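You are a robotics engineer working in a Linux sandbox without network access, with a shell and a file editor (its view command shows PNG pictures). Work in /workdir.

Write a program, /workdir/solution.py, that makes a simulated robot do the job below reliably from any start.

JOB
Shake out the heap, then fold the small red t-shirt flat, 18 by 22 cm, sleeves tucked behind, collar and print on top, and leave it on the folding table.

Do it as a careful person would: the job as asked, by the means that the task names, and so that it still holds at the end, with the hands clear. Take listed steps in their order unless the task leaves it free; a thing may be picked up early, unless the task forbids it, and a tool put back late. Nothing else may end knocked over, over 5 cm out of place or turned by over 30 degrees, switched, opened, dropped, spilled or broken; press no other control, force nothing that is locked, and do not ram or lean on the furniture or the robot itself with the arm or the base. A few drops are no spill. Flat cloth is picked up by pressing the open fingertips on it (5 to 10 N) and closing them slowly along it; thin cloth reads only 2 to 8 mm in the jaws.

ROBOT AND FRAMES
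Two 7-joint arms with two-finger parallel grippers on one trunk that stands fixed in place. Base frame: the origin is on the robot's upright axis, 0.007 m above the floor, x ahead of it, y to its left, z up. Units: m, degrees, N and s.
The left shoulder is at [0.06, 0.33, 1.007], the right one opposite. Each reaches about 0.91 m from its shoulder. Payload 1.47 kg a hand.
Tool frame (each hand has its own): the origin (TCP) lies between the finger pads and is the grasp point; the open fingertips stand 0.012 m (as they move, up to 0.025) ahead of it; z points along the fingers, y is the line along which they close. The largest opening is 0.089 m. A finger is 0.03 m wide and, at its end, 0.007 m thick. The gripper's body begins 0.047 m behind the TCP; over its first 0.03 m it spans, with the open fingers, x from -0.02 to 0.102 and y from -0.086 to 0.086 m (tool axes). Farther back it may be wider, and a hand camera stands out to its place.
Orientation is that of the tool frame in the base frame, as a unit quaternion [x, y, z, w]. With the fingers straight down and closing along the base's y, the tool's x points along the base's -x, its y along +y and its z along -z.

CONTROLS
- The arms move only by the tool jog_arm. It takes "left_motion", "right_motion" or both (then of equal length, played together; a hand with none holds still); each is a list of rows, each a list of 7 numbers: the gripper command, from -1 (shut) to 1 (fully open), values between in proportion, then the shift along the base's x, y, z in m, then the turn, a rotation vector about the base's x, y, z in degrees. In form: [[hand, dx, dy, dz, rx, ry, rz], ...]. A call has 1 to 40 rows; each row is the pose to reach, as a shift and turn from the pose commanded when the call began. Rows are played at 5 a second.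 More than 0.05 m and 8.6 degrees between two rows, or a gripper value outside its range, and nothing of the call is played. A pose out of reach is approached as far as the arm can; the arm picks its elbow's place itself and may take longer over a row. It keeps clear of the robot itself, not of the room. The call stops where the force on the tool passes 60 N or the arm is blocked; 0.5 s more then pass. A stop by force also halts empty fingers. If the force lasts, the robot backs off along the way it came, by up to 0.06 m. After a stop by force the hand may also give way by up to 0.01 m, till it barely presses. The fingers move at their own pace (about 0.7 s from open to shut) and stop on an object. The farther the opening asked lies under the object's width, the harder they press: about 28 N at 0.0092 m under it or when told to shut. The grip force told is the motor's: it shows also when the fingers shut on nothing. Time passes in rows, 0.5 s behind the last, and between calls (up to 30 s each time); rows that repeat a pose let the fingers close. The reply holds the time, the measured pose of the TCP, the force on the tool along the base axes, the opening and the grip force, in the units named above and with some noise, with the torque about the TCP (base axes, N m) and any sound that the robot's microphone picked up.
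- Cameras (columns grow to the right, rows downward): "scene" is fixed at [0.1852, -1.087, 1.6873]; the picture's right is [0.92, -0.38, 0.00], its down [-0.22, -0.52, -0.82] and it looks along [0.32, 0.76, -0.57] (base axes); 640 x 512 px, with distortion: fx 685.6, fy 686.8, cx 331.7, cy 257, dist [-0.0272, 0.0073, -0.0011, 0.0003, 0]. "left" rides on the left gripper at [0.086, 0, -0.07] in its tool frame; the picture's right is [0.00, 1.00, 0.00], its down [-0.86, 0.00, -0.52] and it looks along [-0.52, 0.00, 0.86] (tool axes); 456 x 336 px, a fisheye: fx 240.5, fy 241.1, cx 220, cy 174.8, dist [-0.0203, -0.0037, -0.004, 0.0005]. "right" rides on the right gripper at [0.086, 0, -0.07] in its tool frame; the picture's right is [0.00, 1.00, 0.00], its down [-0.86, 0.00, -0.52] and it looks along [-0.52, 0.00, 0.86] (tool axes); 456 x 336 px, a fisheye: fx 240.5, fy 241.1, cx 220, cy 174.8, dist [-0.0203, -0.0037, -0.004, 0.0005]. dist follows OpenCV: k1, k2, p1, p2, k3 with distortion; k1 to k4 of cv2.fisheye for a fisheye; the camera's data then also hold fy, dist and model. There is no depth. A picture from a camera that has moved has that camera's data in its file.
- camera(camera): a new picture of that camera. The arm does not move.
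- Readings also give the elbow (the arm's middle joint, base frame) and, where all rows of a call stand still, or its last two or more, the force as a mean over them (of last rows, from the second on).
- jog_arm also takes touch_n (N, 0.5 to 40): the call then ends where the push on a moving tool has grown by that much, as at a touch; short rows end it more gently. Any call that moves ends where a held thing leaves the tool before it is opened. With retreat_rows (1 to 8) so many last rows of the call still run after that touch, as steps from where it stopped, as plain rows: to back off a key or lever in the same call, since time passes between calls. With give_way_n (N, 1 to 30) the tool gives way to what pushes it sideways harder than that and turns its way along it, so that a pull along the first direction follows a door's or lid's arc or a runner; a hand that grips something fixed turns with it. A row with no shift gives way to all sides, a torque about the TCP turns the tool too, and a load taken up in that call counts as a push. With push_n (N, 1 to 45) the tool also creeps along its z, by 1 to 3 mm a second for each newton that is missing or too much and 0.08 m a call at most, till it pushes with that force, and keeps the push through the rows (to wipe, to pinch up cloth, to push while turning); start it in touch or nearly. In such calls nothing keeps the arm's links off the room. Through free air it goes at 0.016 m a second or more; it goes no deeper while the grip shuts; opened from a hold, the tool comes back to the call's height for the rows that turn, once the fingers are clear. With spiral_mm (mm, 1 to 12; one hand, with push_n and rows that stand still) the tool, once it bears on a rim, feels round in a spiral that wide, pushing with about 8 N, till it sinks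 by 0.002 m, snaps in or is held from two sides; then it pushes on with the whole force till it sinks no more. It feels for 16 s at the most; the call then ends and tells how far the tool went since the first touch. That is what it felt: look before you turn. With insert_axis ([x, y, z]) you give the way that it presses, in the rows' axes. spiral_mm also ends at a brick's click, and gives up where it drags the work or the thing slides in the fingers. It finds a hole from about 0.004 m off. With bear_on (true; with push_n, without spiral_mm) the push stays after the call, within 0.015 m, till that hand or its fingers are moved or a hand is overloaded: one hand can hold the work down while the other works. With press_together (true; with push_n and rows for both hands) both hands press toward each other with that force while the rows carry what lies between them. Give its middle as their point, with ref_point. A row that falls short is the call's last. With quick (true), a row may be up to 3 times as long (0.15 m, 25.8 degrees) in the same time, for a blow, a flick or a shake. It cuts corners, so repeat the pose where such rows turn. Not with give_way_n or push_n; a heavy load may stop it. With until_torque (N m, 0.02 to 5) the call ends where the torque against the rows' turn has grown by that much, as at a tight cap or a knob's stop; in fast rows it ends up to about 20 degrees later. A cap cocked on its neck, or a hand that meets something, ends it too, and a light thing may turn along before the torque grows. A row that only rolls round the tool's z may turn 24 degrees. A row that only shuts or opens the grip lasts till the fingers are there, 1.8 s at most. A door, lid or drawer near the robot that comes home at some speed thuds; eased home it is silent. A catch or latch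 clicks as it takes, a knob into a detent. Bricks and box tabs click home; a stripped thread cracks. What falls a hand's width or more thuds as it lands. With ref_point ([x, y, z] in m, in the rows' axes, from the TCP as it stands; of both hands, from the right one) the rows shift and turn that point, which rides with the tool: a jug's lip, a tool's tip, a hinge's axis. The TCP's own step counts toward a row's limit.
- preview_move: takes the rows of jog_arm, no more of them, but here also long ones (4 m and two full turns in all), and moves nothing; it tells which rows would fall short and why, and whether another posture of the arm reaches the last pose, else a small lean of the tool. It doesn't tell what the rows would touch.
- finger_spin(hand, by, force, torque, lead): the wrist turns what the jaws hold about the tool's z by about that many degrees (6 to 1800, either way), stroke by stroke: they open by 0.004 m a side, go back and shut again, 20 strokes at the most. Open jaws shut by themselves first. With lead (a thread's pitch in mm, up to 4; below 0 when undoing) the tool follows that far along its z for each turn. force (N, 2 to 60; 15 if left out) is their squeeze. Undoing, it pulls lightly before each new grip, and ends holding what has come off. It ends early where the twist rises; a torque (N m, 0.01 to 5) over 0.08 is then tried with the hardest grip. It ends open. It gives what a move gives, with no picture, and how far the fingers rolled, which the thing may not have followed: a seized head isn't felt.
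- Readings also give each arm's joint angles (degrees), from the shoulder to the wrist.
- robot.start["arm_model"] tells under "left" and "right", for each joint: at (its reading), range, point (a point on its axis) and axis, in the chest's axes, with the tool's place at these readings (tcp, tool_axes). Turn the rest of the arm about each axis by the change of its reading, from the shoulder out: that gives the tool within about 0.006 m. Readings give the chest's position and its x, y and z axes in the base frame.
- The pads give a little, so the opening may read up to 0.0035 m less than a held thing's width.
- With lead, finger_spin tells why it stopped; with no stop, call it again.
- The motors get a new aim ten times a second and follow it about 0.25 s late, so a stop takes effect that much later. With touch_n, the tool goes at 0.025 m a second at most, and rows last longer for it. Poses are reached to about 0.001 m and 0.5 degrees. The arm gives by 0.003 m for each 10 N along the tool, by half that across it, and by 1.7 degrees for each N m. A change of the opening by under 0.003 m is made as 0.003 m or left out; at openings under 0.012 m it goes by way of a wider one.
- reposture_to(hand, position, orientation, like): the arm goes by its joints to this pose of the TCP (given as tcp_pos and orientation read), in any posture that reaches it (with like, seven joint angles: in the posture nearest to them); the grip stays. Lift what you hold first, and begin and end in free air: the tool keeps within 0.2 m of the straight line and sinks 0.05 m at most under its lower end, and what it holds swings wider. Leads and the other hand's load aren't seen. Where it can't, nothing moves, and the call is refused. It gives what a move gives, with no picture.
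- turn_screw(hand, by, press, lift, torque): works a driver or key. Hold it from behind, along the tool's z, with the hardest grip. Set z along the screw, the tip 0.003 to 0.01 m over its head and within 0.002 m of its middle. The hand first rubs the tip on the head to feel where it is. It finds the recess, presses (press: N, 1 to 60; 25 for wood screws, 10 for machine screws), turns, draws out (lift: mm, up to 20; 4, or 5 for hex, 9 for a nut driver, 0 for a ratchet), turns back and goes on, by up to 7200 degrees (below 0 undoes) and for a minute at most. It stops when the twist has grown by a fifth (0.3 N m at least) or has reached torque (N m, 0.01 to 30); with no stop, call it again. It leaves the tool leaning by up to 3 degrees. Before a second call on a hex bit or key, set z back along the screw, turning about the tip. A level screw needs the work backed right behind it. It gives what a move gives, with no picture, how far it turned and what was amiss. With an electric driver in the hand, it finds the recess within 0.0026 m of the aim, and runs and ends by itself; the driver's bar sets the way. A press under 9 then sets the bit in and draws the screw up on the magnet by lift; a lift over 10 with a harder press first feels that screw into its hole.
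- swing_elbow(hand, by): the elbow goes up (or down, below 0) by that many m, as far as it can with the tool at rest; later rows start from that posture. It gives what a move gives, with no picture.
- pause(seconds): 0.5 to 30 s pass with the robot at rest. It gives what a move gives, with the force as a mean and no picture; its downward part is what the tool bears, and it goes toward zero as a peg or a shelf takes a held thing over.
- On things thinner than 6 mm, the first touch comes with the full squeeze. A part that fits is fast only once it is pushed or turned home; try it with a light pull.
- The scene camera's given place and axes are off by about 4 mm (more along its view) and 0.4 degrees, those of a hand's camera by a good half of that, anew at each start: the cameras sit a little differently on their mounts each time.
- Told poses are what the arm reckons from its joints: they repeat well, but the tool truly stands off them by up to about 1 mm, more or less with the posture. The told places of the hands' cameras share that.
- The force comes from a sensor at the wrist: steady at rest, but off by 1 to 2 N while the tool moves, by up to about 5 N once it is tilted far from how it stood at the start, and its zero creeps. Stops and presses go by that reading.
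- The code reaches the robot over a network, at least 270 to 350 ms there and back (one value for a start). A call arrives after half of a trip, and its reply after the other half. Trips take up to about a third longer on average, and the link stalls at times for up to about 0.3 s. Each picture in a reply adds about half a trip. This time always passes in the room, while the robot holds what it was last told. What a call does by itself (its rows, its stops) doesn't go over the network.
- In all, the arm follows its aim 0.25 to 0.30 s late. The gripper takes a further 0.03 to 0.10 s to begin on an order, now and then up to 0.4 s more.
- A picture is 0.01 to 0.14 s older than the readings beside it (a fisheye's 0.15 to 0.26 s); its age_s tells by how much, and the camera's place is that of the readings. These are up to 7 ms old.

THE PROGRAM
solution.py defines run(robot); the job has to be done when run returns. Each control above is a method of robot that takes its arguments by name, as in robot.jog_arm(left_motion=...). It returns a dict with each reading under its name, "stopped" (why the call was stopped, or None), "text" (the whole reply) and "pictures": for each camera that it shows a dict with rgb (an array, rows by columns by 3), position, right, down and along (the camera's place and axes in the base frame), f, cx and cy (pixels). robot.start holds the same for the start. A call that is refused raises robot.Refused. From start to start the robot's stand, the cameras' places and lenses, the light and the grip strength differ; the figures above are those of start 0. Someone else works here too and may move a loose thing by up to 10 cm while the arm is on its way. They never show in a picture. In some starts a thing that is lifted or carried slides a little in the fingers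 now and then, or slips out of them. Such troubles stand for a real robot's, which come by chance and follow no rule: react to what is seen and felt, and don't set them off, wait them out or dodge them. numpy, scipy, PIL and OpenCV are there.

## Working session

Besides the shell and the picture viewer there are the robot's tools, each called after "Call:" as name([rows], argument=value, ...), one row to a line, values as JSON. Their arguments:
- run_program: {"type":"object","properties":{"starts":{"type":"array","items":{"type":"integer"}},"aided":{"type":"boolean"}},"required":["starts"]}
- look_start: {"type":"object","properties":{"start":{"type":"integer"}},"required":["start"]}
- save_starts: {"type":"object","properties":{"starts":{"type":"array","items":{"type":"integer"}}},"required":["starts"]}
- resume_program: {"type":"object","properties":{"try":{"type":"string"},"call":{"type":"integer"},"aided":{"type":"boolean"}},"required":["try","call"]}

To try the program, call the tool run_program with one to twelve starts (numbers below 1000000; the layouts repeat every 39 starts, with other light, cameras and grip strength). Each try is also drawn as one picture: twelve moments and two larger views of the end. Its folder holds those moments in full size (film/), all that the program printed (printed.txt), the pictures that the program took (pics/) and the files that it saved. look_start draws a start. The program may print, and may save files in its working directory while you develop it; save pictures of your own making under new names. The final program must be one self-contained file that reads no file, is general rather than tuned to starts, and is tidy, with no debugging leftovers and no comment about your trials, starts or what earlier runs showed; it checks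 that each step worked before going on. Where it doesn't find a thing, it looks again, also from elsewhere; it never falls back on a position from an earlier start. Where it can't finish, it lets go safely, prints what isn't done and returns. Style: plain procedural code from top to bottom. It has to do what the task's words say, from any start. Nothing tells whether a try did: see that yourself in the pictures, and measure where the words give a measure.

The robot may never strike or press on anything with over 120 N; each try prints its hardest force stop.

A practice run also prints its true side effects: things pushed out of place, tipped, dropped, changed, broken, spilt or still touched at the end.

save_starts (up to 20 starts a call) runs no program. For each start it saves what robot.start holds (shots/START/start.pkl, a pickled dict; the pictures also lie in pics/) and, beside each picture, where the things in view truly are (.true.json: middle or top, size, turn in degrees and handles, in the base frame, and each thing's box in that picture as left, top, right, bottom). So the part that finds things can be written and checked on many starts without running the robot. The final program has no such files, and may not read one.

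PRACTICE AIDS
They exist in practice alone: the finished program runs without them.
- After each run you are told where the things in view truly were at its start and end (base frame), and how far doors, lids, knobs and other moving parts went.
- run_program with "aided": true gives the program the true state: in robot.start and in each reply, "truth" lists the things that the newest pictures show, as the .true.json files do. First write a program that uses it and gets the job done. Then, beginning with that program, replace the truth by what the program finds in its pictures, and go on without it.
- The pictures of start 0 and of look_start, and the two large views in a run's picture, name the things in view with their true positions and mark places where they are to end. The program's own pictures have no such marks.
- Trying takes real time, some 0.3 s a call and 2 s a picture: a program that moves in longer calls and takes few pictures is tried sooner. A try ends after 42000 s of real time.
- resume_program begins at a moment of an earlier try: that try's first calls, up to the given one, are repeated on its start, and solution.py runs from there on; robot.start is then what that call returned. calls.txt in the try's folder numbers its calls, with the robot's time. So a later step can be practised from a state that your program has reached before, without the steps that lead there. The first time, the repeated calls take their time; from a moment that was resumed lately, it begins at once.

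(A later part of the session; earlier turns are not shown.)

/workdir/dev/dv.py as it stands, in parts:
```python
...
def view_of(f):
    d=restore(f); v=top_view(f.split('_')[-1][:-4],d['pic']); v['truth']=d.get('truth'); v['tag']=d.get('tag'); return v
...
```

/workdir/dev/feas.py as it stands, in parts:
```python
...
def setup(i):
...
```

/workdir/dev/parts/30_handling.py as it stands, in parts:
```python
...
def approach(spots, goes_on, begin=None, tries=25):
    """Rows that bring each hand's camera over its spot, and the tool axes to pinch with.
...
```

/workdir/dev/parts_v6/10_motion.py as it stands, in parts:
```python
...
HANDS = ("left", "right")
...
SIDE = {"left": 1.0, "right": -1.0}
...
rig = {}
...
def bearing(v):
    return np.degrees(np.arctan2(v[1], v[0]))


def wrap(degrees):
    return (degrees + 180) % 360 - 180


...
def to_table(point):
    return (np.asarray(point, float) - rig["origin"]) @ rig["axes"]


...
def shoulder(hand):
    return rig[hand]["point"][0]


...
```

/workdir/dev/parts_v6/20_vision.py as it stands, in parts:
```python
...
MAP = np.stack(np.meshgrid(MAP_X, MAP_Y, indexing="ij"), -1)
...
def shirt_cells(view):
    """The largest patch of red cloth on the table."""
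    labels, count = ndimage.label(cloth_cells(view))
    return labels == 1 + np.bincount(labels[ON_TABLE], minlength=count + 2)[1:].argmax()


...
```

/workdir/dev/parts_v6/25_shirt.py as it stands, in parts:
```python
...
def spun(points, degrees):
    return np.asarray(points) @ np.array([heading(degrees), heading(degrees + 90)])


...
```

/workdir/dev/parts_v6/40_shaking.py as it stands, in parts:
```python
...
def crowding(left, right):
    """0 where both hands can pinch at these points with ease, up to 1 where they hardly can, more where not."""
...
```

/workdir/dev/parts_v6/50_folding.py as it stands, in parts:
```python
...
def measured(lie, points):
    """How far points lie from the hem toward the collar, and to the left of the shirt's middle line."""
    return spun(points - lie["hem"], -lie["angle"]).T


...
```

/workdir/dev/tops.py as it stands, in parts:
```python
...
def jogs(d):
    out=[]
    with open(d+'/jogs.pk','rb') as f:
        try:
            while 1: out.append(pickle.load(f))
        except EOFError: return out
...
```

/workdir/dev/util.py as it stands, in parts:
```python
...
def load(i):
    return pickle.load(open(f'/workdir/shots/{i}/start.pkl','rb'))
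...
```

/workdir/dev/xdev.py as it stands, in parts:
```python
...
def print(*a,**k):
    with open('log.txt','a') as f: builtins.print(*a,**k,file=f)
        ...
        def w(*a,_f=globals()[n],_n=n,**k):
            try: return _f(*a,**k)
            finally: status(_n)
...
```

View /workdir/pics/a.png

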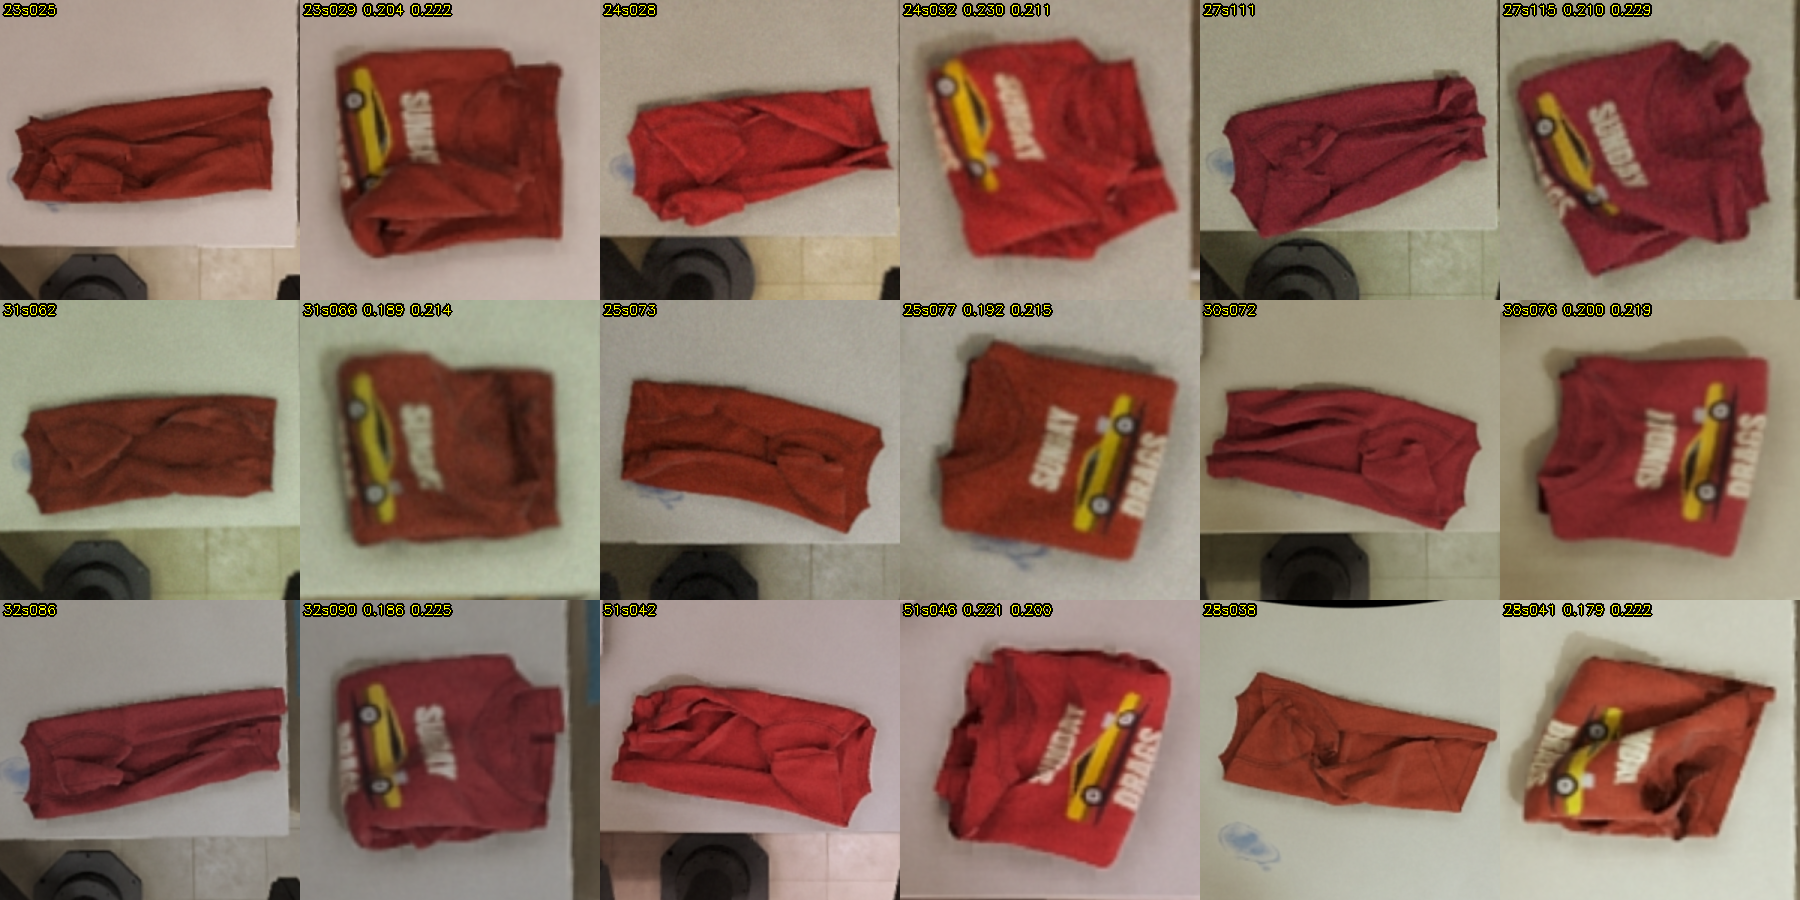

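```bash
cd /workdir/dev; cat > t70.py <<'E'
"""numbers of the half fold in the strip's axes"""
from dv import *
from tops import jogs
for d in sys.argv[1:]:
    J=jogs(d); fs=sorted(glob.glob(d+'/s*_top_*')); D=[pickle.load(open(f,'rb')) for f in fs]
    for k in range(1,len(fs)):
        m=D[k].get('memo') or {}
        if m.get('halved') and not D[k-1]['memo']['halved']:
            lie=m['lie']; a,b=view_of(fs[k-1]),view_of(fs[k]); M=lambda p:(100*measured(lie,np.array(p)[...,:2]).T).round(1).tolist()
            ex=lambda v:(100*np.percentile(measured(lie,MAP[shirt_cells(v)]),[0.3,99.7],axis=1).T).round(1).tolist()
            print(d[-11:],'ang',round(wrap(lie['angle'])),'before',ex(a),'after',ex(b),'neck',M(a['truth']['neck']),M(b['truth']['neck']),round(b['truth']['neck'][2],3),'cam',M(to_table(b['picture']['position'])))
            js=[j for j in J if D[k-1]['r']['t']<j[2]['t']<D[k]['r']['t']]; i=[n for n,j in enumerate(js) if 'push_n' in j[1]][-1]
            for h in HANDS:
                s=''
                for j in js[i:i+2]:
                    T=rig['axes'].T@Rotation.from_quat(j[2][h+'_orientation']).as_matrix(); p=to_table(j[2][h+'_tcp_pos'])+0.02*T[:,2]
                    s+=f" {M(p)} z{p[2]:.3f} dir{(np.degrees(np.arcsin(spun(T[:2,2],-lie['angle'])))).round().tolist()} cl{abs(wrap(2*(bearing(T[:,1])-lie['angle'])))/2:.0f} w{1000*j[2][h+'_gripper_width']:.1f}"
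                print('    ',h[0],s)
E
python3 t70.py ../runs/024_start{23,24,27,31,32,25,30,51,28}; cat kb.py
```

```text
024_start23 ang 96 before [[-1.0, 41.3], [-8.2, 8.3]] after [[-0.9, 20.9], [-11.2, 8.7]] neck [40.4, -1.8] [1.9, -1.3] 0.018 cam [13.8, 17.1]
     l  [40.2, -4.1] z0.010 dir[10.0, 17.0] cl30 w2.4 [4.0, -4.6] z0.029 dir[7.0, -1.0] cl23 w2.4
     r  [39.7, 3.4] z0.016 dir[-0.0, -43.0] cl0 w6.7 [4.6, 3.6] z0.032 dir[32.0, -42.0] cl0 w2.4
024_start24 ang 100 before [[0.1, 41.5], [-9.3, 10.3]] after [[0.1, 21.1], [-10.7, 11.1]] neck [41.4, -0.5] [4.5, -1.4] 0.022 cam [15.9, 7.9]
     l  [38.7, -7.3] z0.008 dir[-0.0, -1.0] cl0 w1.2 [5.9, -7.6] z0.025 dir[17.0, -12.0] cl8 w0.9
     r  [38.2, 7.4] z0.011 dir[7.0, -14.0] cl30 w6.0 [6.0, 7.1] z0.033 dir[37.0, -28.0] cl41 w2.7
024_start27 ang 104 before [[-0.8, 41.2], [-10.1, 10.5]] after [[-0.4, 21.7], [-11.3, 9.4]] neck [40.5, -3.0] [3.5, -4.0] 0.027 cam [17.3, 15.8]
     l  [38.8, -8.5] z0.008 dir[-0.0, -1.0] cl15 w2.0 [5.0, -8.9] z0.025 dir[8.0, -15.0] cl7 w2.0
     r  [37.6, 7.9] z0.011 dir[-0.0, -16.0] cl0 w2.7 [4.5, 7.4] z0.032 dir[31.0, -38.0] cl20 w2.4
024_start31 ang 95 before [[0.5, 41.3], [-8.6, 8.8]] after [[1.0, 21.8], [-10.2, 8.7]] neck [41.2, 0.2] [4.4, -0.1] 0.032 cam [15.3, 22.6]
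     l  [39.1, -6.5] z0.008 dir[-0.0, 0.0] cl0 w0.9 [4.4, -6.6] z0.025 dir[8.0, -9.0] cl3 w0.3
     r  [39.2, 6.4] z0.015 dir[0.0, -31.0] cl0 w2.4 [4.8, 6.6] z0.029 dir[21.0, -30.0] cl0 w2.4
024_start32 ang 101 before [[-2.7, 41.6], [-8.1, 8.2]] after [[-2.6, 20.0], [-10.9, 7.5]] neck [40.6, -0.4] [1.0, -0.6] 0.014 cam [17.7, 16.3]
     l  [38.9, -6.3] z0.012 dir[10.0, 17.0] cl30 w2.0 [3.0, -6.9] z0.029 dir[-2.0, -3.0] cl24 w1.7
     r  [39.5, 5.6] z0.011 dir[-0.0, -16.0] cl0 w5.4 [4.8, 5.1] z0.032 dir[35.0, -35.0] cl20 w2.4
024_start25 ang -102 before [[-0.3, 41.3], [-9.5, 9.3]] after [[-0.4, 20.4], [-9.7, 9.2]] neck [40.7, -0.2] [0.4, 1.1] 0.011 cam [11.1, -6.1]
     l  [38.9, -8.2] z0.013 dir[21.0, 21.0] cl45 w1.9 [4.7, -8.4] z0.027 dir[24.0, 21.0] cl45 w1.9
     r  [40.0, 6.1] z0.012 dir[5.0, -19.0] cl15 w1.6 [5.4, 6.8] z0.028 dir[5.0, 7.0] cl9 w1.6
024_start30 ang -100 before [[-1.4, 41.3], [-9.9, 9.9]] after [[-0.5, 20.0], [-10.2, 10.1]] neck [41.5, -1.2] [0.9, -0.2] 0.012 cam [10.7, -3.9]
     l  [38.0, -8.3] z0.015 dir[8.0, 29.0] cl15 w2.0 [4.7, -8.4] z0.027 dir[7.0, 29.0] cl15 w2.0
     r  [40.0, 6.6] z0.008 dir[-1.0, 0.0] cl0 w7.3 [7.0, 6.5] z0.022 dir[-0.0, -0.0] cl0 w3.6
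024_start51 ang -98 before [[-0.3, 41.2], [-9.8, 9.6]] after [[-0.2, 20.8], [-10.9, 9.8]] neck [41.8, 0.8] [6.8, 1.4] 0.03 cam [11.0, -7.5]
     l  [38.8, -8.1] z0.014 dir[21.0, 21.0] cl45 w5.6 [6.1, -8.4] z0.026 dir[21.0, 21.0] cl45 w2.8
     r  [38.6, 6.9] z0.008 dir[-0.0, 0.0] cl0 w5.6 [6.1, 6.7] z0.022 dir[-0.0, -0.0] cl0 w3.6
024_start28 ang 80 before [[-1.0, 41.4], [-9.6, 9.0]] after [[-1.5, 20.3], [-8.7, 8.5]] neck [41.0, -0.3] [3.7, 1.4] 0.03 cam [11.5, 4.8]
     l  [40.0, 6.6] z0.014 dir[-1.0, -30.0] cl0 w2.4 [6.2, 6.0] z0.033 dir[-14.0, -52.0] cl4 w2.1
     r  [38.5, -9.6] z0.013 dir[21.0, -21.0] cl45 w2.1 [4.8, -9.5] z0.027 dir[21.0, -21.0] cl45 w2.1
"""kinematic benchmark of the fold stage: kb.py seeds..."""
from feas import *
import dv,time
from fake import Fake
out=[]; VERB=os.environ.get('V')
def lg(*a):
    if a[0]=='stroke': out.append('('+','.join(str(round(100*x)) for x in a[1:])+')')
    if a[0]=='carry':
        ok=a[-1] is True; s=list(a[1].values())[0]
        out.append(('.' if not VERB else '\n   '+('D' if s[2] is None else f'S{s[2]}')+str(a[2])+str([x if isinstance(x,str) else x.round(2).tolist() for x in a[-1] or ()])) if not ok else f'D{len(a[1])}' if s[2] is None else 'F' if len(a[1])==1 else f' S{s[2]}/{a[2][0]}')
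dv.log=lg; dv.photograph=lambda c:None; dv.local_shift=lambda *a:(rng.normal(0,0.003,2),0)
if VERB=='2':
    import collections; CNT=collections.Counter(); _fo=dv.follow; LAST={}
    def fo(h,j,*a):
        LAST['j']=j; return _fo(h,j,*a)
    dv.follow=fo
    def tracer(n):
        f=getattr(dv,n)
        def w(*a,**k):
            r=f(*a,**k)
            if not r: CNT[n[:4]+':'+'/'.join(x[:5] for x in rig['why'] if isinstance(x,str))+(str((LAST['j'][[1,2,3,5]]/20).round().astype(int)*20) if 'reach' in rig['why'][:2][1:2] and len(rig['why'])==3 else '') if len(rig['why'])==3 else n[:4]+':arms']+=1
            return r
        setattr(dv,n,w)
    for n in('route','descent','carrying'): tracer(n)
    def lg2(*a):
        lg(*a)
        if a[0]=='carry': out.append('' if a[-1] is True else str(CNT.most_common(4))); CNT.clear()
    dv.log=lg2
for seed in map(int,sys.argv[1:]):
    i=seed%39; rng=np.random.default_rng(seed); setup(i); out.clear(); t=time.time()
    rob=Fake(i); rob.r.update({k:np.array(v).tolist() for k,v in rig['now'].items()}); rig.update(robot=rob,now=dict(rob.r))
    lie=dict(hem=np.array([rng.uniform(-0.20,-0.15),rng.uniform(-0.13,-0.07)]),angle=rng.uniform(-10,8),size=1)
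    def see(poly):
        view_from(FRONT-0.03,np.clip(placed(lie,[.21,0])[1]+(0,0,.15,-.1)[rig['setbacks']%4],-0.17,0.1)); return ideal(lie,poly)
    try:
        v=see(CUT); sp=flap_spots(v,lie)
        for s in sp:
            try: fold_flap(v,s)
            except Hindered as e: out.append('<'+str(e)[:30]+'>'); put_down(False)
            see(CUT)
        for k in range(5):
            v=see(dv.STRIP)
            try:
                if fold_in_half(v,lie,(0.01,0.19,0.233) if k else (0.01,)): break
                g=swivel(v,lie,(0.01,0.19,0.233)); a=g['angle']+rng.normal(0,3.5)
                lie=dict(hem=placed(g,[.21,0])+rng.normal(0,0.01,2)-0.21*heading(a),angle=a,size=1); rig['setbacks']=0
            except Hindered as e: out.append('<'+str(e)[-20:]+'>'); put_down(False); rig['setbacks']+=1
        else: out.append('FAIL')
        see(CUT)
    except Hindered as e: out.append('!!'+str(e))
    print(seed,round(rig['yaw']),''.join(out),f'{time.time()-t:.0f}s',flush=True)
```

```bash
cd /workdir/dev; python3 brief.py ../runs/023_start* | sed 's/ (left[^>]*>/>/g; s/ (right[^>]*>/>/g; s/ (arms[^>]*>/>/g'; python3 t52.py ../runs/023_start*; cat world.py | head -120
```

```text
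7 732s |.19 |.19 1s |.31 ?? short landing 0.005 |.29 1s |.39 ?? |.56 ?lTl |.66 -?lNl |.8 HlHr |.83 Fr |.66 Fr |.53 . Fr |.48 . . . . SW |.47 . . . S.190 |.25 rect 0.210 0.186 0.860 27.360 Not the print is not on top !<the print is not on top> |.25 1s |.24 -?? |.27 1s |.45 ??s |.55 1s |.38 ?? |.59 HlTl |.73 ?l?r |.47 1s |.4 ?? |.58 CAP
8 774s |.2 |.2 1s |.21 1s |.29 ?? |.69 ?lCl |.66 ?lSl |.85 HlHrs |.78 Fr |.66 Fr |.52 Fr |.5 Fr |.46 . . SW |.45 S.010 |.26 rect 0.200 0.199 0.862 46.440 Not the fold is uneven or off size, 20 by 20 cm !<the fold is uneven or off size, 20 by 20 cm> |.26 1s |.29 ?? !<lost hold of the cloth> |.35 ?? |.73 -HrHl |.84 HlHrs !<lost hold of the cloth> |.41 ?? short landing 0.011 |.48 ?rTr |.9 Fr |.68 Fr |.55 Fr |.48 . . SW |.46 S.010 |.25 rect 0.203 0.200 0.745 9.720 Not the print is not on top !<the print is not on top> |.25 1s |.37 ?? |.61 CAP
10 806s |.18 |.18 1s |.2 1s |.39 ?? |.7 HrCr |.88 HrHl |.91 HlHrs |.91 Fl |.73 Fl |.5 Fl |.45 . . SW |.44 S.010 |.25 rect 0.196 0.214 0.838 21.280 Not the print is not on top !<the print is not on top> |.25 1s |.41 ?? |.53 Tr?r |.67 Sr?r |.82 ?lHr |.71 1s |.4 ?? |.47 1s |.39 ?? |.37 1s |.28 ?? |.45 1s |.31 ?? |.43 1s |.37 ?? |.44 CAP
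11 822s |.22 |.22 1s |.39 ?? |.56 ?rTrs !<found the shirt moved> |.43 ??s |.52 -SlTr |.59 ClHl |.58 1s |.31 ?? |.56 HrTr |.66 ------?rNr |.63 ?rHl |.43 1s |.36 ?? |.76 TlHl |.63 HlHr |.85 Fr |.7 Fr |.51 Fr |.49 . . SW |.45 S.010 |.28 rect 0.193 0.239 0.845 29.680 Not the print is not on top !<the print is not on top> |.28 1s |.46 TrNl |.54 ?lTl |.64 CAP
12 1070s |.18 |.18 1s |.2 1s |.19 1s |.24 1s |.21 1s |.26 -----??s |.47 1s |.41 1s |.39 1s |.35 1s |.37 1s |.38 1s |.32 1s |.34 1s |.35 1s |.39 1s |.37 ?? |.72 1s |.37 1s |.36 1s |.35 --------?? |.48 1s |.39 1s |.37 CAP
16 788s |.22 |.22 1s |.29 ?? |.33 1s |.26 ?? |.34 1s |.34 ?? |.35 1s |.4 ?? |.68 HrTr |.82 HlHr |.9 Fl |.75 Fl |.58 Fl |.55 . . SW |.53 S.010 |.28 rect 0.206 0.215 0.831 21.120 Not the print is not on top !<the print is not on top> |.28 1s |.31 ?? |.31 1s |.39 ?? |.41 1s |.45 ?? |.49 Tr?r |.54 TlCr |.47 Tl?l |.76 CAP
17 738s |.19 |.19 1s STOPPED stopped in row 4> |.22 1s |.32 ?? short landing 0.004 |.27 1s |.39 ?? |.47 1s |.41 ?? |.55 -?rTr |.69 SrTl |.67 ClHl |.74 ?lHr |.97 Fr |.76 Fr |.44 Fr |.4 . . SW |.37 !<the sides are not folded in evenly> |.37 1s |.49 ??s short landing 0.007 |.22 1s |.28 ?? |.37 1s |.36 ?? |.49 ?rTr |.58 CAP
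18 794s |.21 |.21 1s |.37 ?? |.6 TrHr |.81 ?lHr |.68 1s |.4 ?? |.48 1s |.37 ?? |.67 HrCr |.88 HrHl |.62 Tr?r |.82 HlHr |.92 Fl |.63 Fl |.53 Fl |.48 . . SW |.48 S.010 |.25 rect 0.184 0.222 0.806 19.680 Not the print is not on top !<the print is not on top> |.25 1s |.38 ?? |.52 TrHr |.69 ?r?r |.71 ClSr |.66 HrTr |.73 CAP
19 818s |.21 |.21 1s |.38 ?? |.58 -AlHls |.49 HlHr |.96 HlHrs !<lost hold of the cloth> |.4 ?? |.58 ?rTr |.89 Fr |.65 Fr |.47 . . SW |.46 Fr |.45 . . . . . . !<could not bring the shirt's shoulders within reach> |.45 . . . . . . !<could not bring the shirt's shoulders within reach> |.45 . . . . . . SW |.45 S.010 |.24 rect 0.179 0.213 0.877 41.040 done None !<again> |.24 1s |.27 ?? |.48 ?rTr |.87 -?rHls !<lost hold of the cloth> |.35 -?? |.5 1s |.41 ?? short landing 0.011 |.33 1s |.31 ?? |.41 CAP
21 808s |.19 |.19 1s |.26 1s |.4 ?? |.7 HlTl |.91 HlHrs |.89 Fr |.69 Fr |.53 Fr |.52 . . SW |.51 S.010 |.28 rect 0.205 0.223 0.877 44.200 Not the fold is uneven or off size, 20 by 22 cm !<the fold is uneven or off size, 20 by 22 cm> |.28 1s |.35 ?? |.41 1s |.33 ?? |.6 ?rTr |.9 ---?rHls |.85 Hl?rs |.88 Fr |.71 Fr |.52 Fr |.48 . . SW |.49 S.010 |.24 rect 0.194 0.195 0.839 28.000 Not the print is not on top !<the print is not on top> |.24 1s |.29 ?? |.67 ?lTl |.85 CAP
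22 870s |.18 |.18 1s |.33 ?? |.41 1s |.39 ?? |.44 1s |.41 ?? |.68 HrCr |.85 Hr?l |.9 HlHrs |.85 HlHr |.94 Fl |.68 Fl |.55 Fl |.47 . . SW |.47 S.010 |.27 rect 0.188 0.238 0.860 26.680 Not the print is not on top !<the print is not on top> |.27 1s |.3 ?? |.34 1s |.26 ?? |.75 -HlTl |.76 HrHl |.89 HlHrs |.84 Fl |.69 Fl |.52 Fl |.5 Fl |.46 . . SW |.46 CAP
29 778s |.23 |.23 1s |.41 ?? |.37 1s |.37 ?? |.45 ?lTl |.69 ?l?rs |.51 -?lNl |.34 1s STOPPED stopped in row 3> |.35 1s |.37 -?? |.55 HrHl |.64 ------?rTl |.64 HrTr |.63 1s |.37 ----?? |.6 ArHr |.66 ?lHrs |.74 1s |.39 ?? |.42 1s |.4 ?? |.66 TrTl |.72 CAP
10 r N2>20 t0>39 t1*T1*/44>70 T0h1/33>88 h1H1*/32>91 H2h2/30>91 FOLD H2>41 H1T2/51>53 H1t1/35>67 H2t2*/38>82 H2h2/27>71 N2>40 N1H3/46>47 h5>39 h4T7/45>37 T8>28 h12*N1/30>45 H8>31 H11N2/38>43 H7>37 h9N2*/44>44
11 l T2*>39 T1H2*/52>56 t1>43 t2h2/52>52 t1*T1*/49>59 T1h1/42>58 H2>31 H1*T1*/49>56 H1*t1/35>66 H0*N6*/43>63 H0h1/28>43 T1*>36 T1t2*/47>76 T1h1*/39>63 h3H1*/29>85 FOLD h4*>46 h1t1/50>54 h1T1*/37>64
12 l t4>20 H4>19 N2>24 N11*>21 h4>26 h8*t5/31>47 N1*>41 T7>39 H1>35 T1>37 H6>38 N6>32 H3>34 t3*>35 T1>39 T5>37 T1H2*/52>72 t1>37 t1>36 h3>35 h4N6*/45>48 H1>39 t4*>37
16 r T2*>29 T1*t2*/35>33 N3>26 N5H7/33>34 h2*>34 h2N6*/42>35 T2>40 T1t2/47>68 t2H2/34>82 H1h1/30>90 FOLD t10*>31 N11*h3/32>31 N4*>39 t2h2*/49>41 T1>45 T2H2/51>49 H1t1/40>54 t1*h1/52>47 h1*T1*/32>76
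17 l t1*>22 H4>32 T1*t7*/39>27 t1*>39 t2*h3/48>47 T2>41 T1H2*/49>55 H5t1/33>69 t1T1/44>67 T2h2*/32>74 h2*H2/29>97 FOLD h2*>49 h1*t3/51>22 N2>28 N3*h2/39>37 H2>36 H1*T2/50>49 H1t1*/36>58
18 r T1*>37 T2*H2*/49>60 H1t1/33>81 H2*h0/26>68 T1>40 T1*H2*/50>48 t1>37 t1T1*/46>67 T1*h1/31>88 h2H1/31>62 H1*t1/35>82 H1*h1/31>92 FOLD H2*>38 H1T2*/49>52 H1t1/36>69 H5t3/39>71 t4T10/44>66 t1H1/37>73
19 l t1*>38 t4*T2/41>58 t4*H1/26>49 H2*h2/27>96 h5H2>40 H3*T10/43>58 H1*t2/34>89 FOLD t13*>27 N9*H1*/29>48 H2*t1/32>87 H3*h1/32>35 h2N8*/44>50 T1>41 T2H1*/47>33 t10*>31 H12*T2/41>41
21 l N2*>26 h2>40 h2t1*/47>70 h1*T1/37>91 h1*H1/29>89 FOLD h1*>35 h1*N4*/46>41 H2*>33 H2T2*/50>60 H2t2/37>90 H3*h1/30>85 h3H3*/29>88 FOLD >24 t6>29 h5*t3*/43>67 h5T1/42>85
22 r N5*>33 N6h5/44>41 H7>39 H6*T2*/43>44 t2>41 t1*T1/45>68 T0h2/34>85 h2H2*/32>90 H2*h1/28>85 H1*h3*/28>94 FOLD t11*>30 N9*h3*/33>34 T2*>26 T1*t9*/36>75 T0h1/36>76 h1H2/29>89 H2*h2/30>84 FOLD
29 l t5*>41 t1h3*/49>37 h2*>37 h3*t2/49>45 h4T1/32>69 h4*H0/27>51 h3*N1/39>34 H3*>35 H2*>37 H1N2/43>55 H4h4/29>64 H4T1/49>64 H4*t1/35>63 T8>37 T4h3/29>60 T5h0/29>66 h2*H1/25>74 T9>39 T7*H2*/44>42 t1>40 t1h2/49>66 t1T1/50>72
7 l t2*>31 t3*h2/36>29 h2*>39 h2t1*/49>56 h1T1/33>66 h1N5*/45>80 h1H1/32>83 FOLD T5*>24 T9*H2*/28>27 N2*>45 N3*H2/47>55 h2*>38 h2*t2/49>59 h0T1/36>73 h3H1/23>47 t2>40 t2*h1*/50>58
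8 l h9>21 h6*>29 h10t2/40>69 h9*T10/31>66 h1*T2/32>85 h1*H1/29>78 FOLD T11*>29 T7*H2/37>35 H2*N2/46>73 H2h1/31>84 h3H2>41 H2T2/51>48 H1*t1/38>90 FOLD N4>37 N3*h1*/39>61
"""fake robot with an origami shirt, for logic + kinematics tests"""
from fake import *
from matplotlib_free import inside
from scipy import ndimage
HALF=np.array([(0,-0.42),(0.155,-0.42),(0.152,-0.173),(0.196,-0.187),(0.246,-0.105),(0.15,-0.042),(0.048,0),(0.028,-0.014),(0,-0.017)])
POLY=np.vstack([HALF,HALF[-2:0:-1]*[-1,1]])
G=np.stack(np.meshgrid(np.arange(-.25,.25,.002),np.arange(-.43,.01,.002)),-1).reshape(-1,2); G=G[inside(POLY,G)]
def un(v): return v/np.linalg.norm(v)
def ac(v): return np.array([-v[1],v[0]])
class World(Fake):
    def __init__(s,i,seed=0):
        super().__init__(i); s.R,s.o=true_frame(i); s.rng=np.random.default_rng(seed+i); s.held={}; s.high=False; s.rays={}
        s.U=G*s.rng.uniform(.97,1.03); s.X=s.U.copy(); s.up=np.ones(len(G),bool); s.lay=np.zeros(len(G))
        for k in range(4):
            a=s.rng.uniform(0,7); s.fold(s.X.mean(0)+0.03*np.array([np.cos(a),np.sin(a)]),np.array([np.cos(a),np.sin(a)]))
        s.X+=[-0.19-s.X[:,0].min(),0.0-s.X[:,1].mean()]
    def flat(s,c,ang,up):
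        d=np.array([np.cos(ang),np.sin(ang)]); s.X=c+np.outer(s.U[:,1]+0.21,d)-np.outer(s.U[:,0],ac(d))*(1 if up else -1); s.up[:]=up; s.lay[:]=0
    def fold(s,p,n,top=True):
        d=(s.X-p)@n; m=d>0; s.X[m]-=2*np.outer(d[m],n); s.up[m]^=True; s.lay[m]=(2*s.lay.max()+1 if top else 2*s.lay.min()-1)-s.lay[m]
    def tcp(s,h): return (np.array(s.r[h+'_tcp_pos'])-s.o)@s.R
    def jog_arm(s,**k):
        if 'touch_n' in k and len(s.held)==2 and s.tcp('left')[2]>0.2:
            g=np.linalg.norm(s.U[s.held['left']]-s.U[s.held['right']])
            n=1+sum(np.linalg.norm(np.array(s.r['left_tcp_pos'])+a[1:4]-s.r['right_tcp_pos']-b[1:4])<g for a,b in zip(k['left_motion'],k['right_motion'])); cut=n<len(k['left_motion'])
            k['left_motion']=k['left_motion'][:n];k['right_motion']=k['right_motion'][:n]; r=super().jog_arm(**k)
            if cut: r['stopped']='as was asked'
            return r
        before={h:s.tcp(h) for h in('left','right')}
        r=super().jog_arm(**k)
        for h in('left','right'):
            if h+'_motion' in k and k[h+'_motion'][-1][0]<-0.99 and h not in s.held:
                d=np.linalg.norm(s.X-s.tcp(h)[:2],axis=1); s.held[h]=np.argmin(np.maximum(d,0.004)-1e-6*s.lay)
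        if getattr(s,'laid',0) and len(s.held)==2 and r['left_gripper_width']<0.01: s.X+=(s.tcp('left')-before['left'])[:2]*[0,1]
        s.high|=any(s.tcp(h)[2]>0.3 for h in s.held)
        if len(s.held)==2 and s.tcp('left')[2]<0.1<before['left'][2]: s.dir=before['left'][:2]+np.array(k['left_motion'][-5][1:4])@s.R[:,:2]-s.tcp('left')[:2]
        opened=[h for h in s.held if r[h+'_gripper_width']>0.01]
        if not opened: s.top=max(r_[3] for h in('left','right') for r_ in k.get(h+'_motion',[]))
        if len(opened)==1<len(s.held): del s.held[opened[0]]; opened=[]
        if s.held and (opened or (s.high and all(s.tcp(h)[2]<0.1 for h in s.held))):
            P=[(before[h] if opened else s.tcp(h))[:2] for h in s.held]; tw=np.sign(before[list(s.held)[0]][1]-P[0][1]+1e-9); I=list(s.held.values()); U=s.U-s.U[I[0]]
            if not s.high:
                p=s.X[I].mean(0); q=np.mean(P,0)
                if getattr(s,'laid',0): pass
                elif len(I)==2 and s.top<0.03:
                    a=np.angle(complex(*(P[1]-P[0]))/complex(*(s.X[I[1]]-s.X[I[0]]))); s.X=q+(s.X-p)@Rz(a)[:2,:2].T
                elif np.linalg.norm(q-p)<0.012: pass
                elif (q-p)@(p-s.X.mean(0))>0: s.X+=q-p
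                else: s.fold((p+q)/2,un(p-q))
            elif len(I)==2:
                e=un(U[I[1]]); E=un(P[1]-P[0]); sg=np.sign(U.mean(0)@ac(e)); SG=np.sign(ac(E)@s.dir)
                s.X=P[0]+np.outer(U@e,E)+np.outer(U@ac(e),ac(E))*sg*SG; s.up[:]=sg*SG>0; s.lay[:]=0; s.fold(P[0]-0.022*SG*ac(E),-SG*ac(E),s.rng.random()<.5)
            else:
                e=un(U.mean(0)); s.X=P[0]+tw*(np.outer(U@e,[0,1])+np.outer(U@ac(e),[-1,0])); s.up[:]=True; s.lay[:]=0
                for n in([1,-.25*tw],[-1,-.25*tw])*3: s.fold(P[0]-[0,0.06*tw],un(np.array(n)),s.rng.random()<.5)
            s.laid=not opened; s.held={} if opened else s.held; s.high=False
        return r
    def camera(s,camera):
        p=dict(s.start['pictures'][camera])
        if camera not in s.rays:
            H,W=p['rgb'].shape[:2]; s.rays[camera]=ray({**p,'right':[1,0,0],'down':[0,1,0],'along':[0,0,1]},np.stack(np.meshgrid(np.arange(W),np.arange(H)),-1)).reshape(H,W,3)
        if camera!='scene':
            M=Rot.from_quat(s.r[camera+'_orientation']).as_matrix(); p.update(position=s.r[camera+'_tcp_pos']+M@[0.086,0,-0.07],right=M[:,1],down=M@un(np.array([-.86,0,-.52])),along=M@un(np.array([-.52,0,.86])))
        D=s.rays[camera]@np.array([p['right'],p['down'],p['along']])@s.R; e=(p['position']-s.o)@s.R; Q=e[:2]+D[...,:2]*(-e[2]/np.minimum(D[...,2:],-1e-3))
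        col=np.tile(np.array([150,40,45],np.uint8),(len(G),1)); u,v=np.abs(G[:,0]),-G[:,1]
        col[s.up&(u<.044)&((abs(v-.09)<.014)|(abs(v-.175)<.014))]=(215,215,205); col[s.up&(u<.066)&(abs(v-.138)<.011)]=(200,170,30)
        im=np.full((600,700,3),180,np.uint8); o=np.argsort(s.lay,kind='stable'); ij=((s.X[o]+[.5,.7])/.002)
        J=(ij[:,None]+[(.25,.25),(.75,.25),(.25,.75),(.75,.75)]).astype(int).reshape(-1,2); im[J[:,0],J[:,1]]=np.repeat(col[o],4,0)
        p['rgb']=cv2.remap(im,((Q[...,1]+.7)/.002).astype('f4'),((Q[...,0]+.5)/.002).astype('f4'),1,borderValue=(180,180,180))
        K=[np.argmin(np.linalg.norm(G-q,axis=1)) for q in((-.155,-.42),(.155,-.42),(.246,-.105),(-.246,-.105),(0,0))]; B=np.c_[s.X[K],np.zeros(5)]@s.R.T+s.o
        return {'text':'','pictures':{camera:p},'truth':[dict(name='shirt',own_corners=B[:4],neck=B[4],lies_open=round((im[...,0]!=180).sum()/len(G)*0.9,2))]}
if __name__=='__main__':
    for i in sys.argv[1:]:
        d=f'/tmp/fake/w_start{i}'; os.system(f'rm -rf {d}; mkdir -p {d}'); os.chdir(d)
        sp=importlib.util.spec_from_file_location('sol','/workdir/solution.py');m=importlib.util.module_from_spec(sp);sp.loader.exec_module(m)
        try: m.run(World(int(i)%39,int(i)//39))
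        except Exception:
            import traceback; print('start',i,traceback.format_exc()[-500:])
```

```bash
cd /workdir/dev; python3 tops.py 8 240 024_start41 024_start59
```

```text
(no output)
```

View /workdir/pics/a.png

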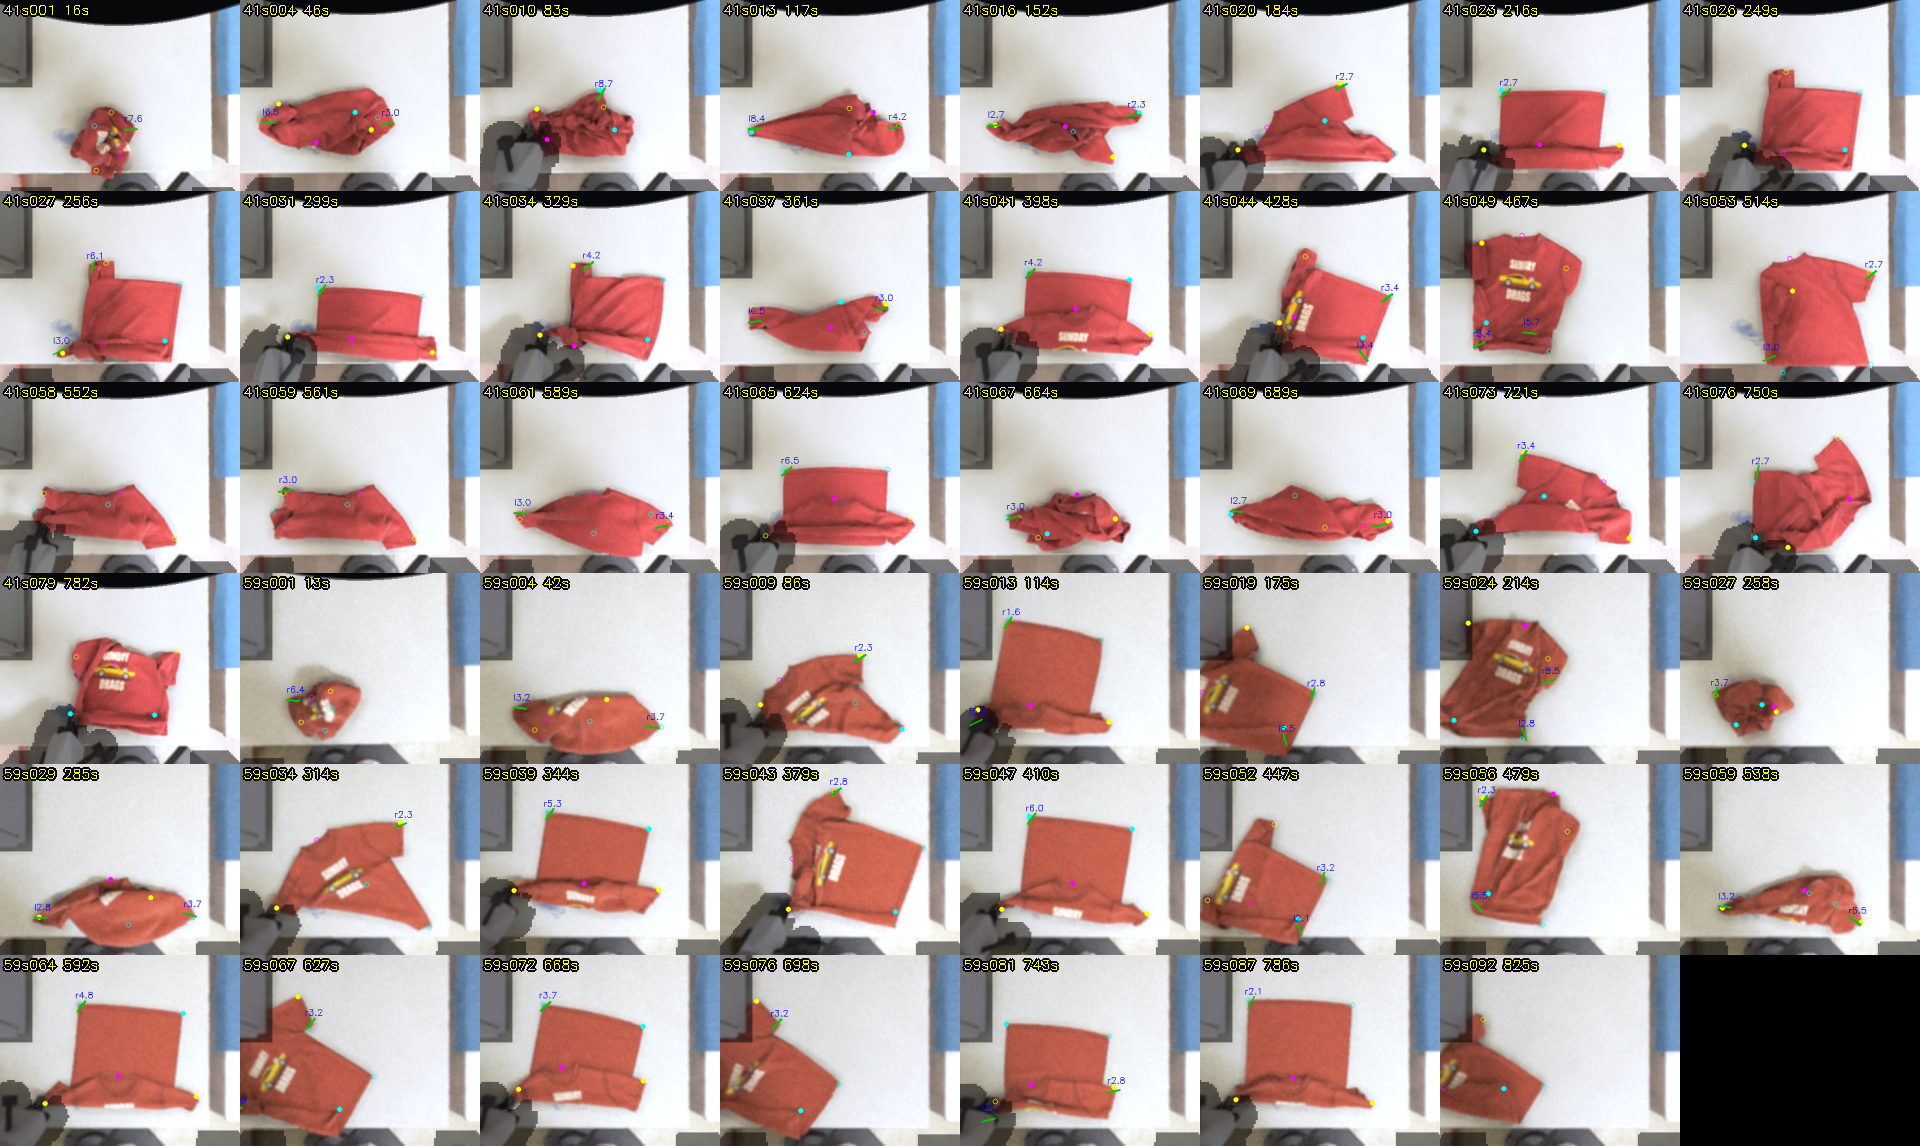

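```bash
cd /workdir/dev; cat feas.py | head -40; cat > t71.py <<'E'
"""FF feasibility: far corner at (x,y), near corner 0.3 aside"""
from feas import *
for i in map(int,sys.argv[1:]):
    setup(i); near,far=rig['near'],rig['far']; s=SIDE[far]
    out=[f"{i} yaw {rig['yaw']:.0f} far {shoulder(far).round(2)} near {shoulder(near).round(2)}"]
    ys=np.arange(0.2,-0.11,-0.05) if s>0 else np.arange(-0.05,-0.33,-0.05)
    out.append('      '+' '.join(f'{y:5.2f}' for y in ys))
    for x in (0.15,0.11,0.07,0.03,-0.01,-0.05,-0.09):
        row=''
        for y in ys:
            P={far:np.array([x,y]),near:np.array([x+0.04,y-0.29*s])}
            cl=bearing(P['left']-P['right']); sp={h:dict(point=P[h],closing=cl,leeway=90,opening=0.04) for h in HANDS}
            c=crowding(P['left'],P['right']); w=approach(sp,hoist_rows,tries=6)
            row+=f" {min(c,9.9):.1f}"+(f"{np.degrees(np.arccos(-w[1][far][2,2]))/10:.0f}+" if w else ' -')
        out.append(f'{x:5.2f}'+row)
    print('\n'.join(out),flush=True)
E
export OMP_NUM_THREADS=1 OPENBLAS_NUM_THREADS=1; time (echo 0 12 3 23 20 7 2 17 | xargs -n1 -P2 timeout 500 python3 t71.py)
```

```text
from dv import *
def setup(i):
    R,o=true_frame(i); s=load(i); rig.update(start=s,now=s,grip={h:1.0 for h in HANDS},luck=np.random.default_rng(0),setbacks=0,why=None,draws=0,gap=0,promising=np.array([0.7,0]),tried=[])
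    set_frame(np.degrees(np.arctan2(R[1,0],R[0,0])),o); rig['near']=min(HANDS,key=lambda h:np.linalg.norm(shoulder(h)[:2]-[0,-0.05])); rig['far']=OTHER[rig['near']]
    now={}
    for h,poses in((rig['far'],parking_poses(rig['far'])),(rig['near'],lookout_poses(rig['near'],FRONT-0.03,-0.07))):
        for p,M,_ in poses:
            q=min((np.array([a,0,0,90,0,90,0.]) for a in range(-150,151,5)),key=lambda q:np.linalg.norm(arm_pose(h,q)[0]-p)); p0,M0=arm_pose(h,q)[:2]
            for k in np.linspace(0,1,12):
                q=None if q is None else follow(h,q,p0+k*(p-p0),turn(k*turn_between(M0,M))@M0)
            if q is not None and room_gap(arm_balls(h,q))>0.015: break
        now.update({h+'_joint angles':q,h+'_tcp_pos':rig['axes']@p+rig['origin'],h+'_orientation':Rotation.from_matrix(rig['axes']@M).as_quat(),h+'_gripper_width':0.089})
    rig['now']=now
def ideal(lie,poly):
    m=cells_within(placed(lie,poly)); return {'shirt':m,'seen':m|True}
STRIP=np.array([(0,-.09),(.4,-.09),(.42,-.048),(.42,.048),(.4,.09),(0,.09)])
12 yaw 0 far [-0.57  0.47  0.15] near [-0.57 -0.19  0.15]
       0.20  0.15  0.10  0.05  0.00 -0.05 -0.10
 0.15 2.4 - 1.8 - 1.44+ 0.64+ 0.75+ 1.3 - 1.9 -
 0.11 2.4 - 1.8 - 0.93+ 0.33+ 0.14+ 0.75+ 1.3 -
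 0.07 2.2 - 1.4 - 0.71+ 0.03+ 0.03+ 0.04+ 0.75+
 0.03 2.04+ 1.13+ 0.31+ 0.01+ 0.03+ 0.03+ 0.14+
-0.01 1.23+ 0.71+ 0.00+ 0.01+ 0.01+ 0.03+ 0.03+
-0.05 0.40+ 0.10+ 0.00+ 0.00+ 0.01+ 0.01+ 0.03+
-0.09 0.00+ 0.00+ 0.00+ 0.00+ 0.00+ 0.01+ 0.01+
0 yaw -1 far [-0.58  0.44  0.16] near [-0.57 -0.22  0.16]
       0.20  0.15  0.10  0.05  0.00 -0.05 -0.10
 0.15 2.4 - 1.7 - 1.24+ 0.54+ 0.65+ 1.1 - 1.7 -
 0.11 2.3 - 1.7 - 0.83+ 0.23+ 0.04+ 0.54+ 1.1 -
 0.07 2.2 - 1.4 - 0.61+ 0.03+ 0.03+ 0.04+ 0.44+
 0.03 2.04+ 1.13+ 0.21+ 0.01+ 0.01+ 0.03+ 0.04+
-0.01 1.2 - 0.71+ 0.00+ 0.01+ 0.01+ 0.01+ 0.03+
-0.05 0.40+ 0.10+ 0.00+ 0.00+ 0.01+ 0.01+ 0.03+
-0.09 0.00+ 0.00+ 0.00+ 0.00+ 0.00+ 0.01+ 0.01+
3 yaw 52 far [-0.87 -0.14  0.16] near [-0.35  0.26  0.16]
      -0.05 -0.10 -0.15 -0.20 -0.25 -0.30
 0.15 4.2 - 4.1 - 4.1 - 4.1 - 4.2 - 4.3 -
 0.11 3.4 - 3.3 - 3.3 - 3.3 - 3.4 - 3.5 -
 0.07 2.6 - 2.5 - 2.5 - 2.5 - 2.6 - 2.7 -
 0.03 2.4 - 2.0 - 1.7 - 1.7 - 1.8 - 2.0 -
-0.01 2.0 - 1.86+ 0.9 - 0.9 - 1.0 - 1.2 -
-0.05 1.2 - 1.14+ 0.64+ 0.14+ 0.24+ 0.44+
-0.09 0.4 - 0.4 - 0.03+ 0.0 - 0.03+ 0.03+
23 yaw 47 far [-0.84 -0.16  0.15] near [-0.36  0.29  0.15]
      -0.05 -0.10 -0.15 -0.20 -0.25 -0.30
 0.15 3.5 - 3.4 - 3.4 - 3.4 - 3.5 - 3.6 -
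 0.11 2.7 - 2.6 - 2.6 - 2.6 - 2.7 - 2.8 -
 0.07 2.4 - 2.2 - 1.8 - 1.8 - 1.9 - 2.0 -
 0.03 2.4 - 2.0 - 1.26+ 1.0 - 1.1 - 1.2 -
-0.01 2.0 - 1.84+ 0.94+ 0.24+ 0.34+ 0.44+
-0.05 1.2 - 1.13+ 0.63+ 0.03+ 0.03+ 0.03+
-0.09 0.4 - 0.4 - 0.01+ 0.03+ 0.03+ 0.03+
20 yaw -43 far [-0.8   0.39  0.15] near [-0.36 -0.09  0.15]
       0.20  0.15  0.10  0.05  0.00 -0.05 -0.10
 0.15 3.1 - 3.3 - 3.6 - 3.9 - 4.2 - 4.6 - 5.1 -
 0.11 2.3 - 2.5 - 2.8 - 3.1 - 3.5 - 3.9 - 4.3 -
 0.07 2.2 - 1.7 - 2.0 - 2.4 - 2.7 - 3.2 - 3.6 -
 0.03 2.0 - 1.16+ 1.3 - 1.6 - 2.0 - 2.5 - 2.9 -
-0.01 1.25+ 0.74+ 0.55+ 0.96+ 1.3 - 1.8 - 2.3 -
-0.05 0.4 - 0.13+ 0.04+ 0.14+ 0.6 - 1.1 - 1.6 -
-0.09 0.0 - 0.0 - 0.0 - 0.03+ 0.0 - 0.4 - 0.9 -
7 yaw -39 far [-0.81  0.4   0.15] near [-0.39 -0.12  0.15]
       0.20  0.15  0.10  0.05  0.00 -0.05 -0.10
 0.15 3.2 - 3.4 - 3.7 - 4.0 - 4.3 - 4.8 - 5.2 -
 0.11 2.4 - 2.6 - 2.9 - 3.2 - 3.6 - 4.0 - 4.5 -
 0.07 2.2 - 1.9 - 2.1 - 2.5 - 2.9 - 3.3 - 3.8 -
 0.03 2.0 - 1.1 - 1.4 - 1.7 - 2.2 - 2.6 - 3.1 -
-0.01 1.25+ 0.74+ 0.65+ 1.0 - 1.4 - 1.9 - 2.4 -
-0.05 0.43+ 0.13+ 0.04+ 0.34+ 0.75+ 1.2 - 1.7 -
-0.09 0.01+ 0.0 - 0.03+ 0.03+ 0.04+ 0.5 - 1.1 -
2 yaw -49 far [-0.91  0.12  0.16] near [-0.41 -0.31  0.16]
       0.20  0.15  0.10  0.05  0.00 -0.05 -0.10
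 0.15 4.9 - 4.8 - 4.8 - 4.8 - 4.9 - 5.1 - 5.2 -
 0.11 4.1 - 4.0 - 4.0 - 4.0 - 4.1 - 4.3 - 4.5 -
 0.07 3.3 - 3.2 - 3.2 - 3.2 - 3.3 - 3.5 - 3.7 -
 0.03 2.5 - 2.4 - 2.4 - 2.4 - 2.5 - 2.7 - 2.9 -
-0.01 1.7 - 1.6 - 1.6 - 1.7 - 1.8 - 1.9 - 2.1 -
-0.05 0.9 - 0.85+ 0.85+ 0.95+ 1.0 - 1.1 - 1.3 -
-0.09 0.14+ 0.04+ 0.04+ 0.14+ 0.24+ 0.34+ 0.65+
17 yaw -49 far [-0.9   0.05  0.15] near [-0.4  -0.39  0.15]
       0.20  0.15  0.10  0.05  0.00 -0.05 -0.10
 0.15 4.8 - 4.7 - 4.6 - 4.6 - 4.6 - 4.6 - 4.8 -
 0.11 4.0 - 3.9 - 3.8 - 3.8 - 3.8 - 3.9 - 4.0 -
 0.07 3.2 - 3.1 - 3.0 - 3.0 - 3.0 - 3.1 - 3.2 -
 0.03 2.4 - 2.3 - 2.2 - 2.2 - 2.2 - 2.3 - 2.4 -
-0.01 1.6 - 1.5 - 1.4 - 1.4 - 1.4 - 1.5 - 1.6 -
-0.05 0.85+ 0.75+ 0.65+ 0.65+ 0.65+ 0.75+ 0.85+
-0.09 0.04+ 0.04+ 0.04+ 0.04+ 0.04+ 0.04+ 0.04+
real	1m24.668s
user	2m45.591s
sys	0m0.393s
```

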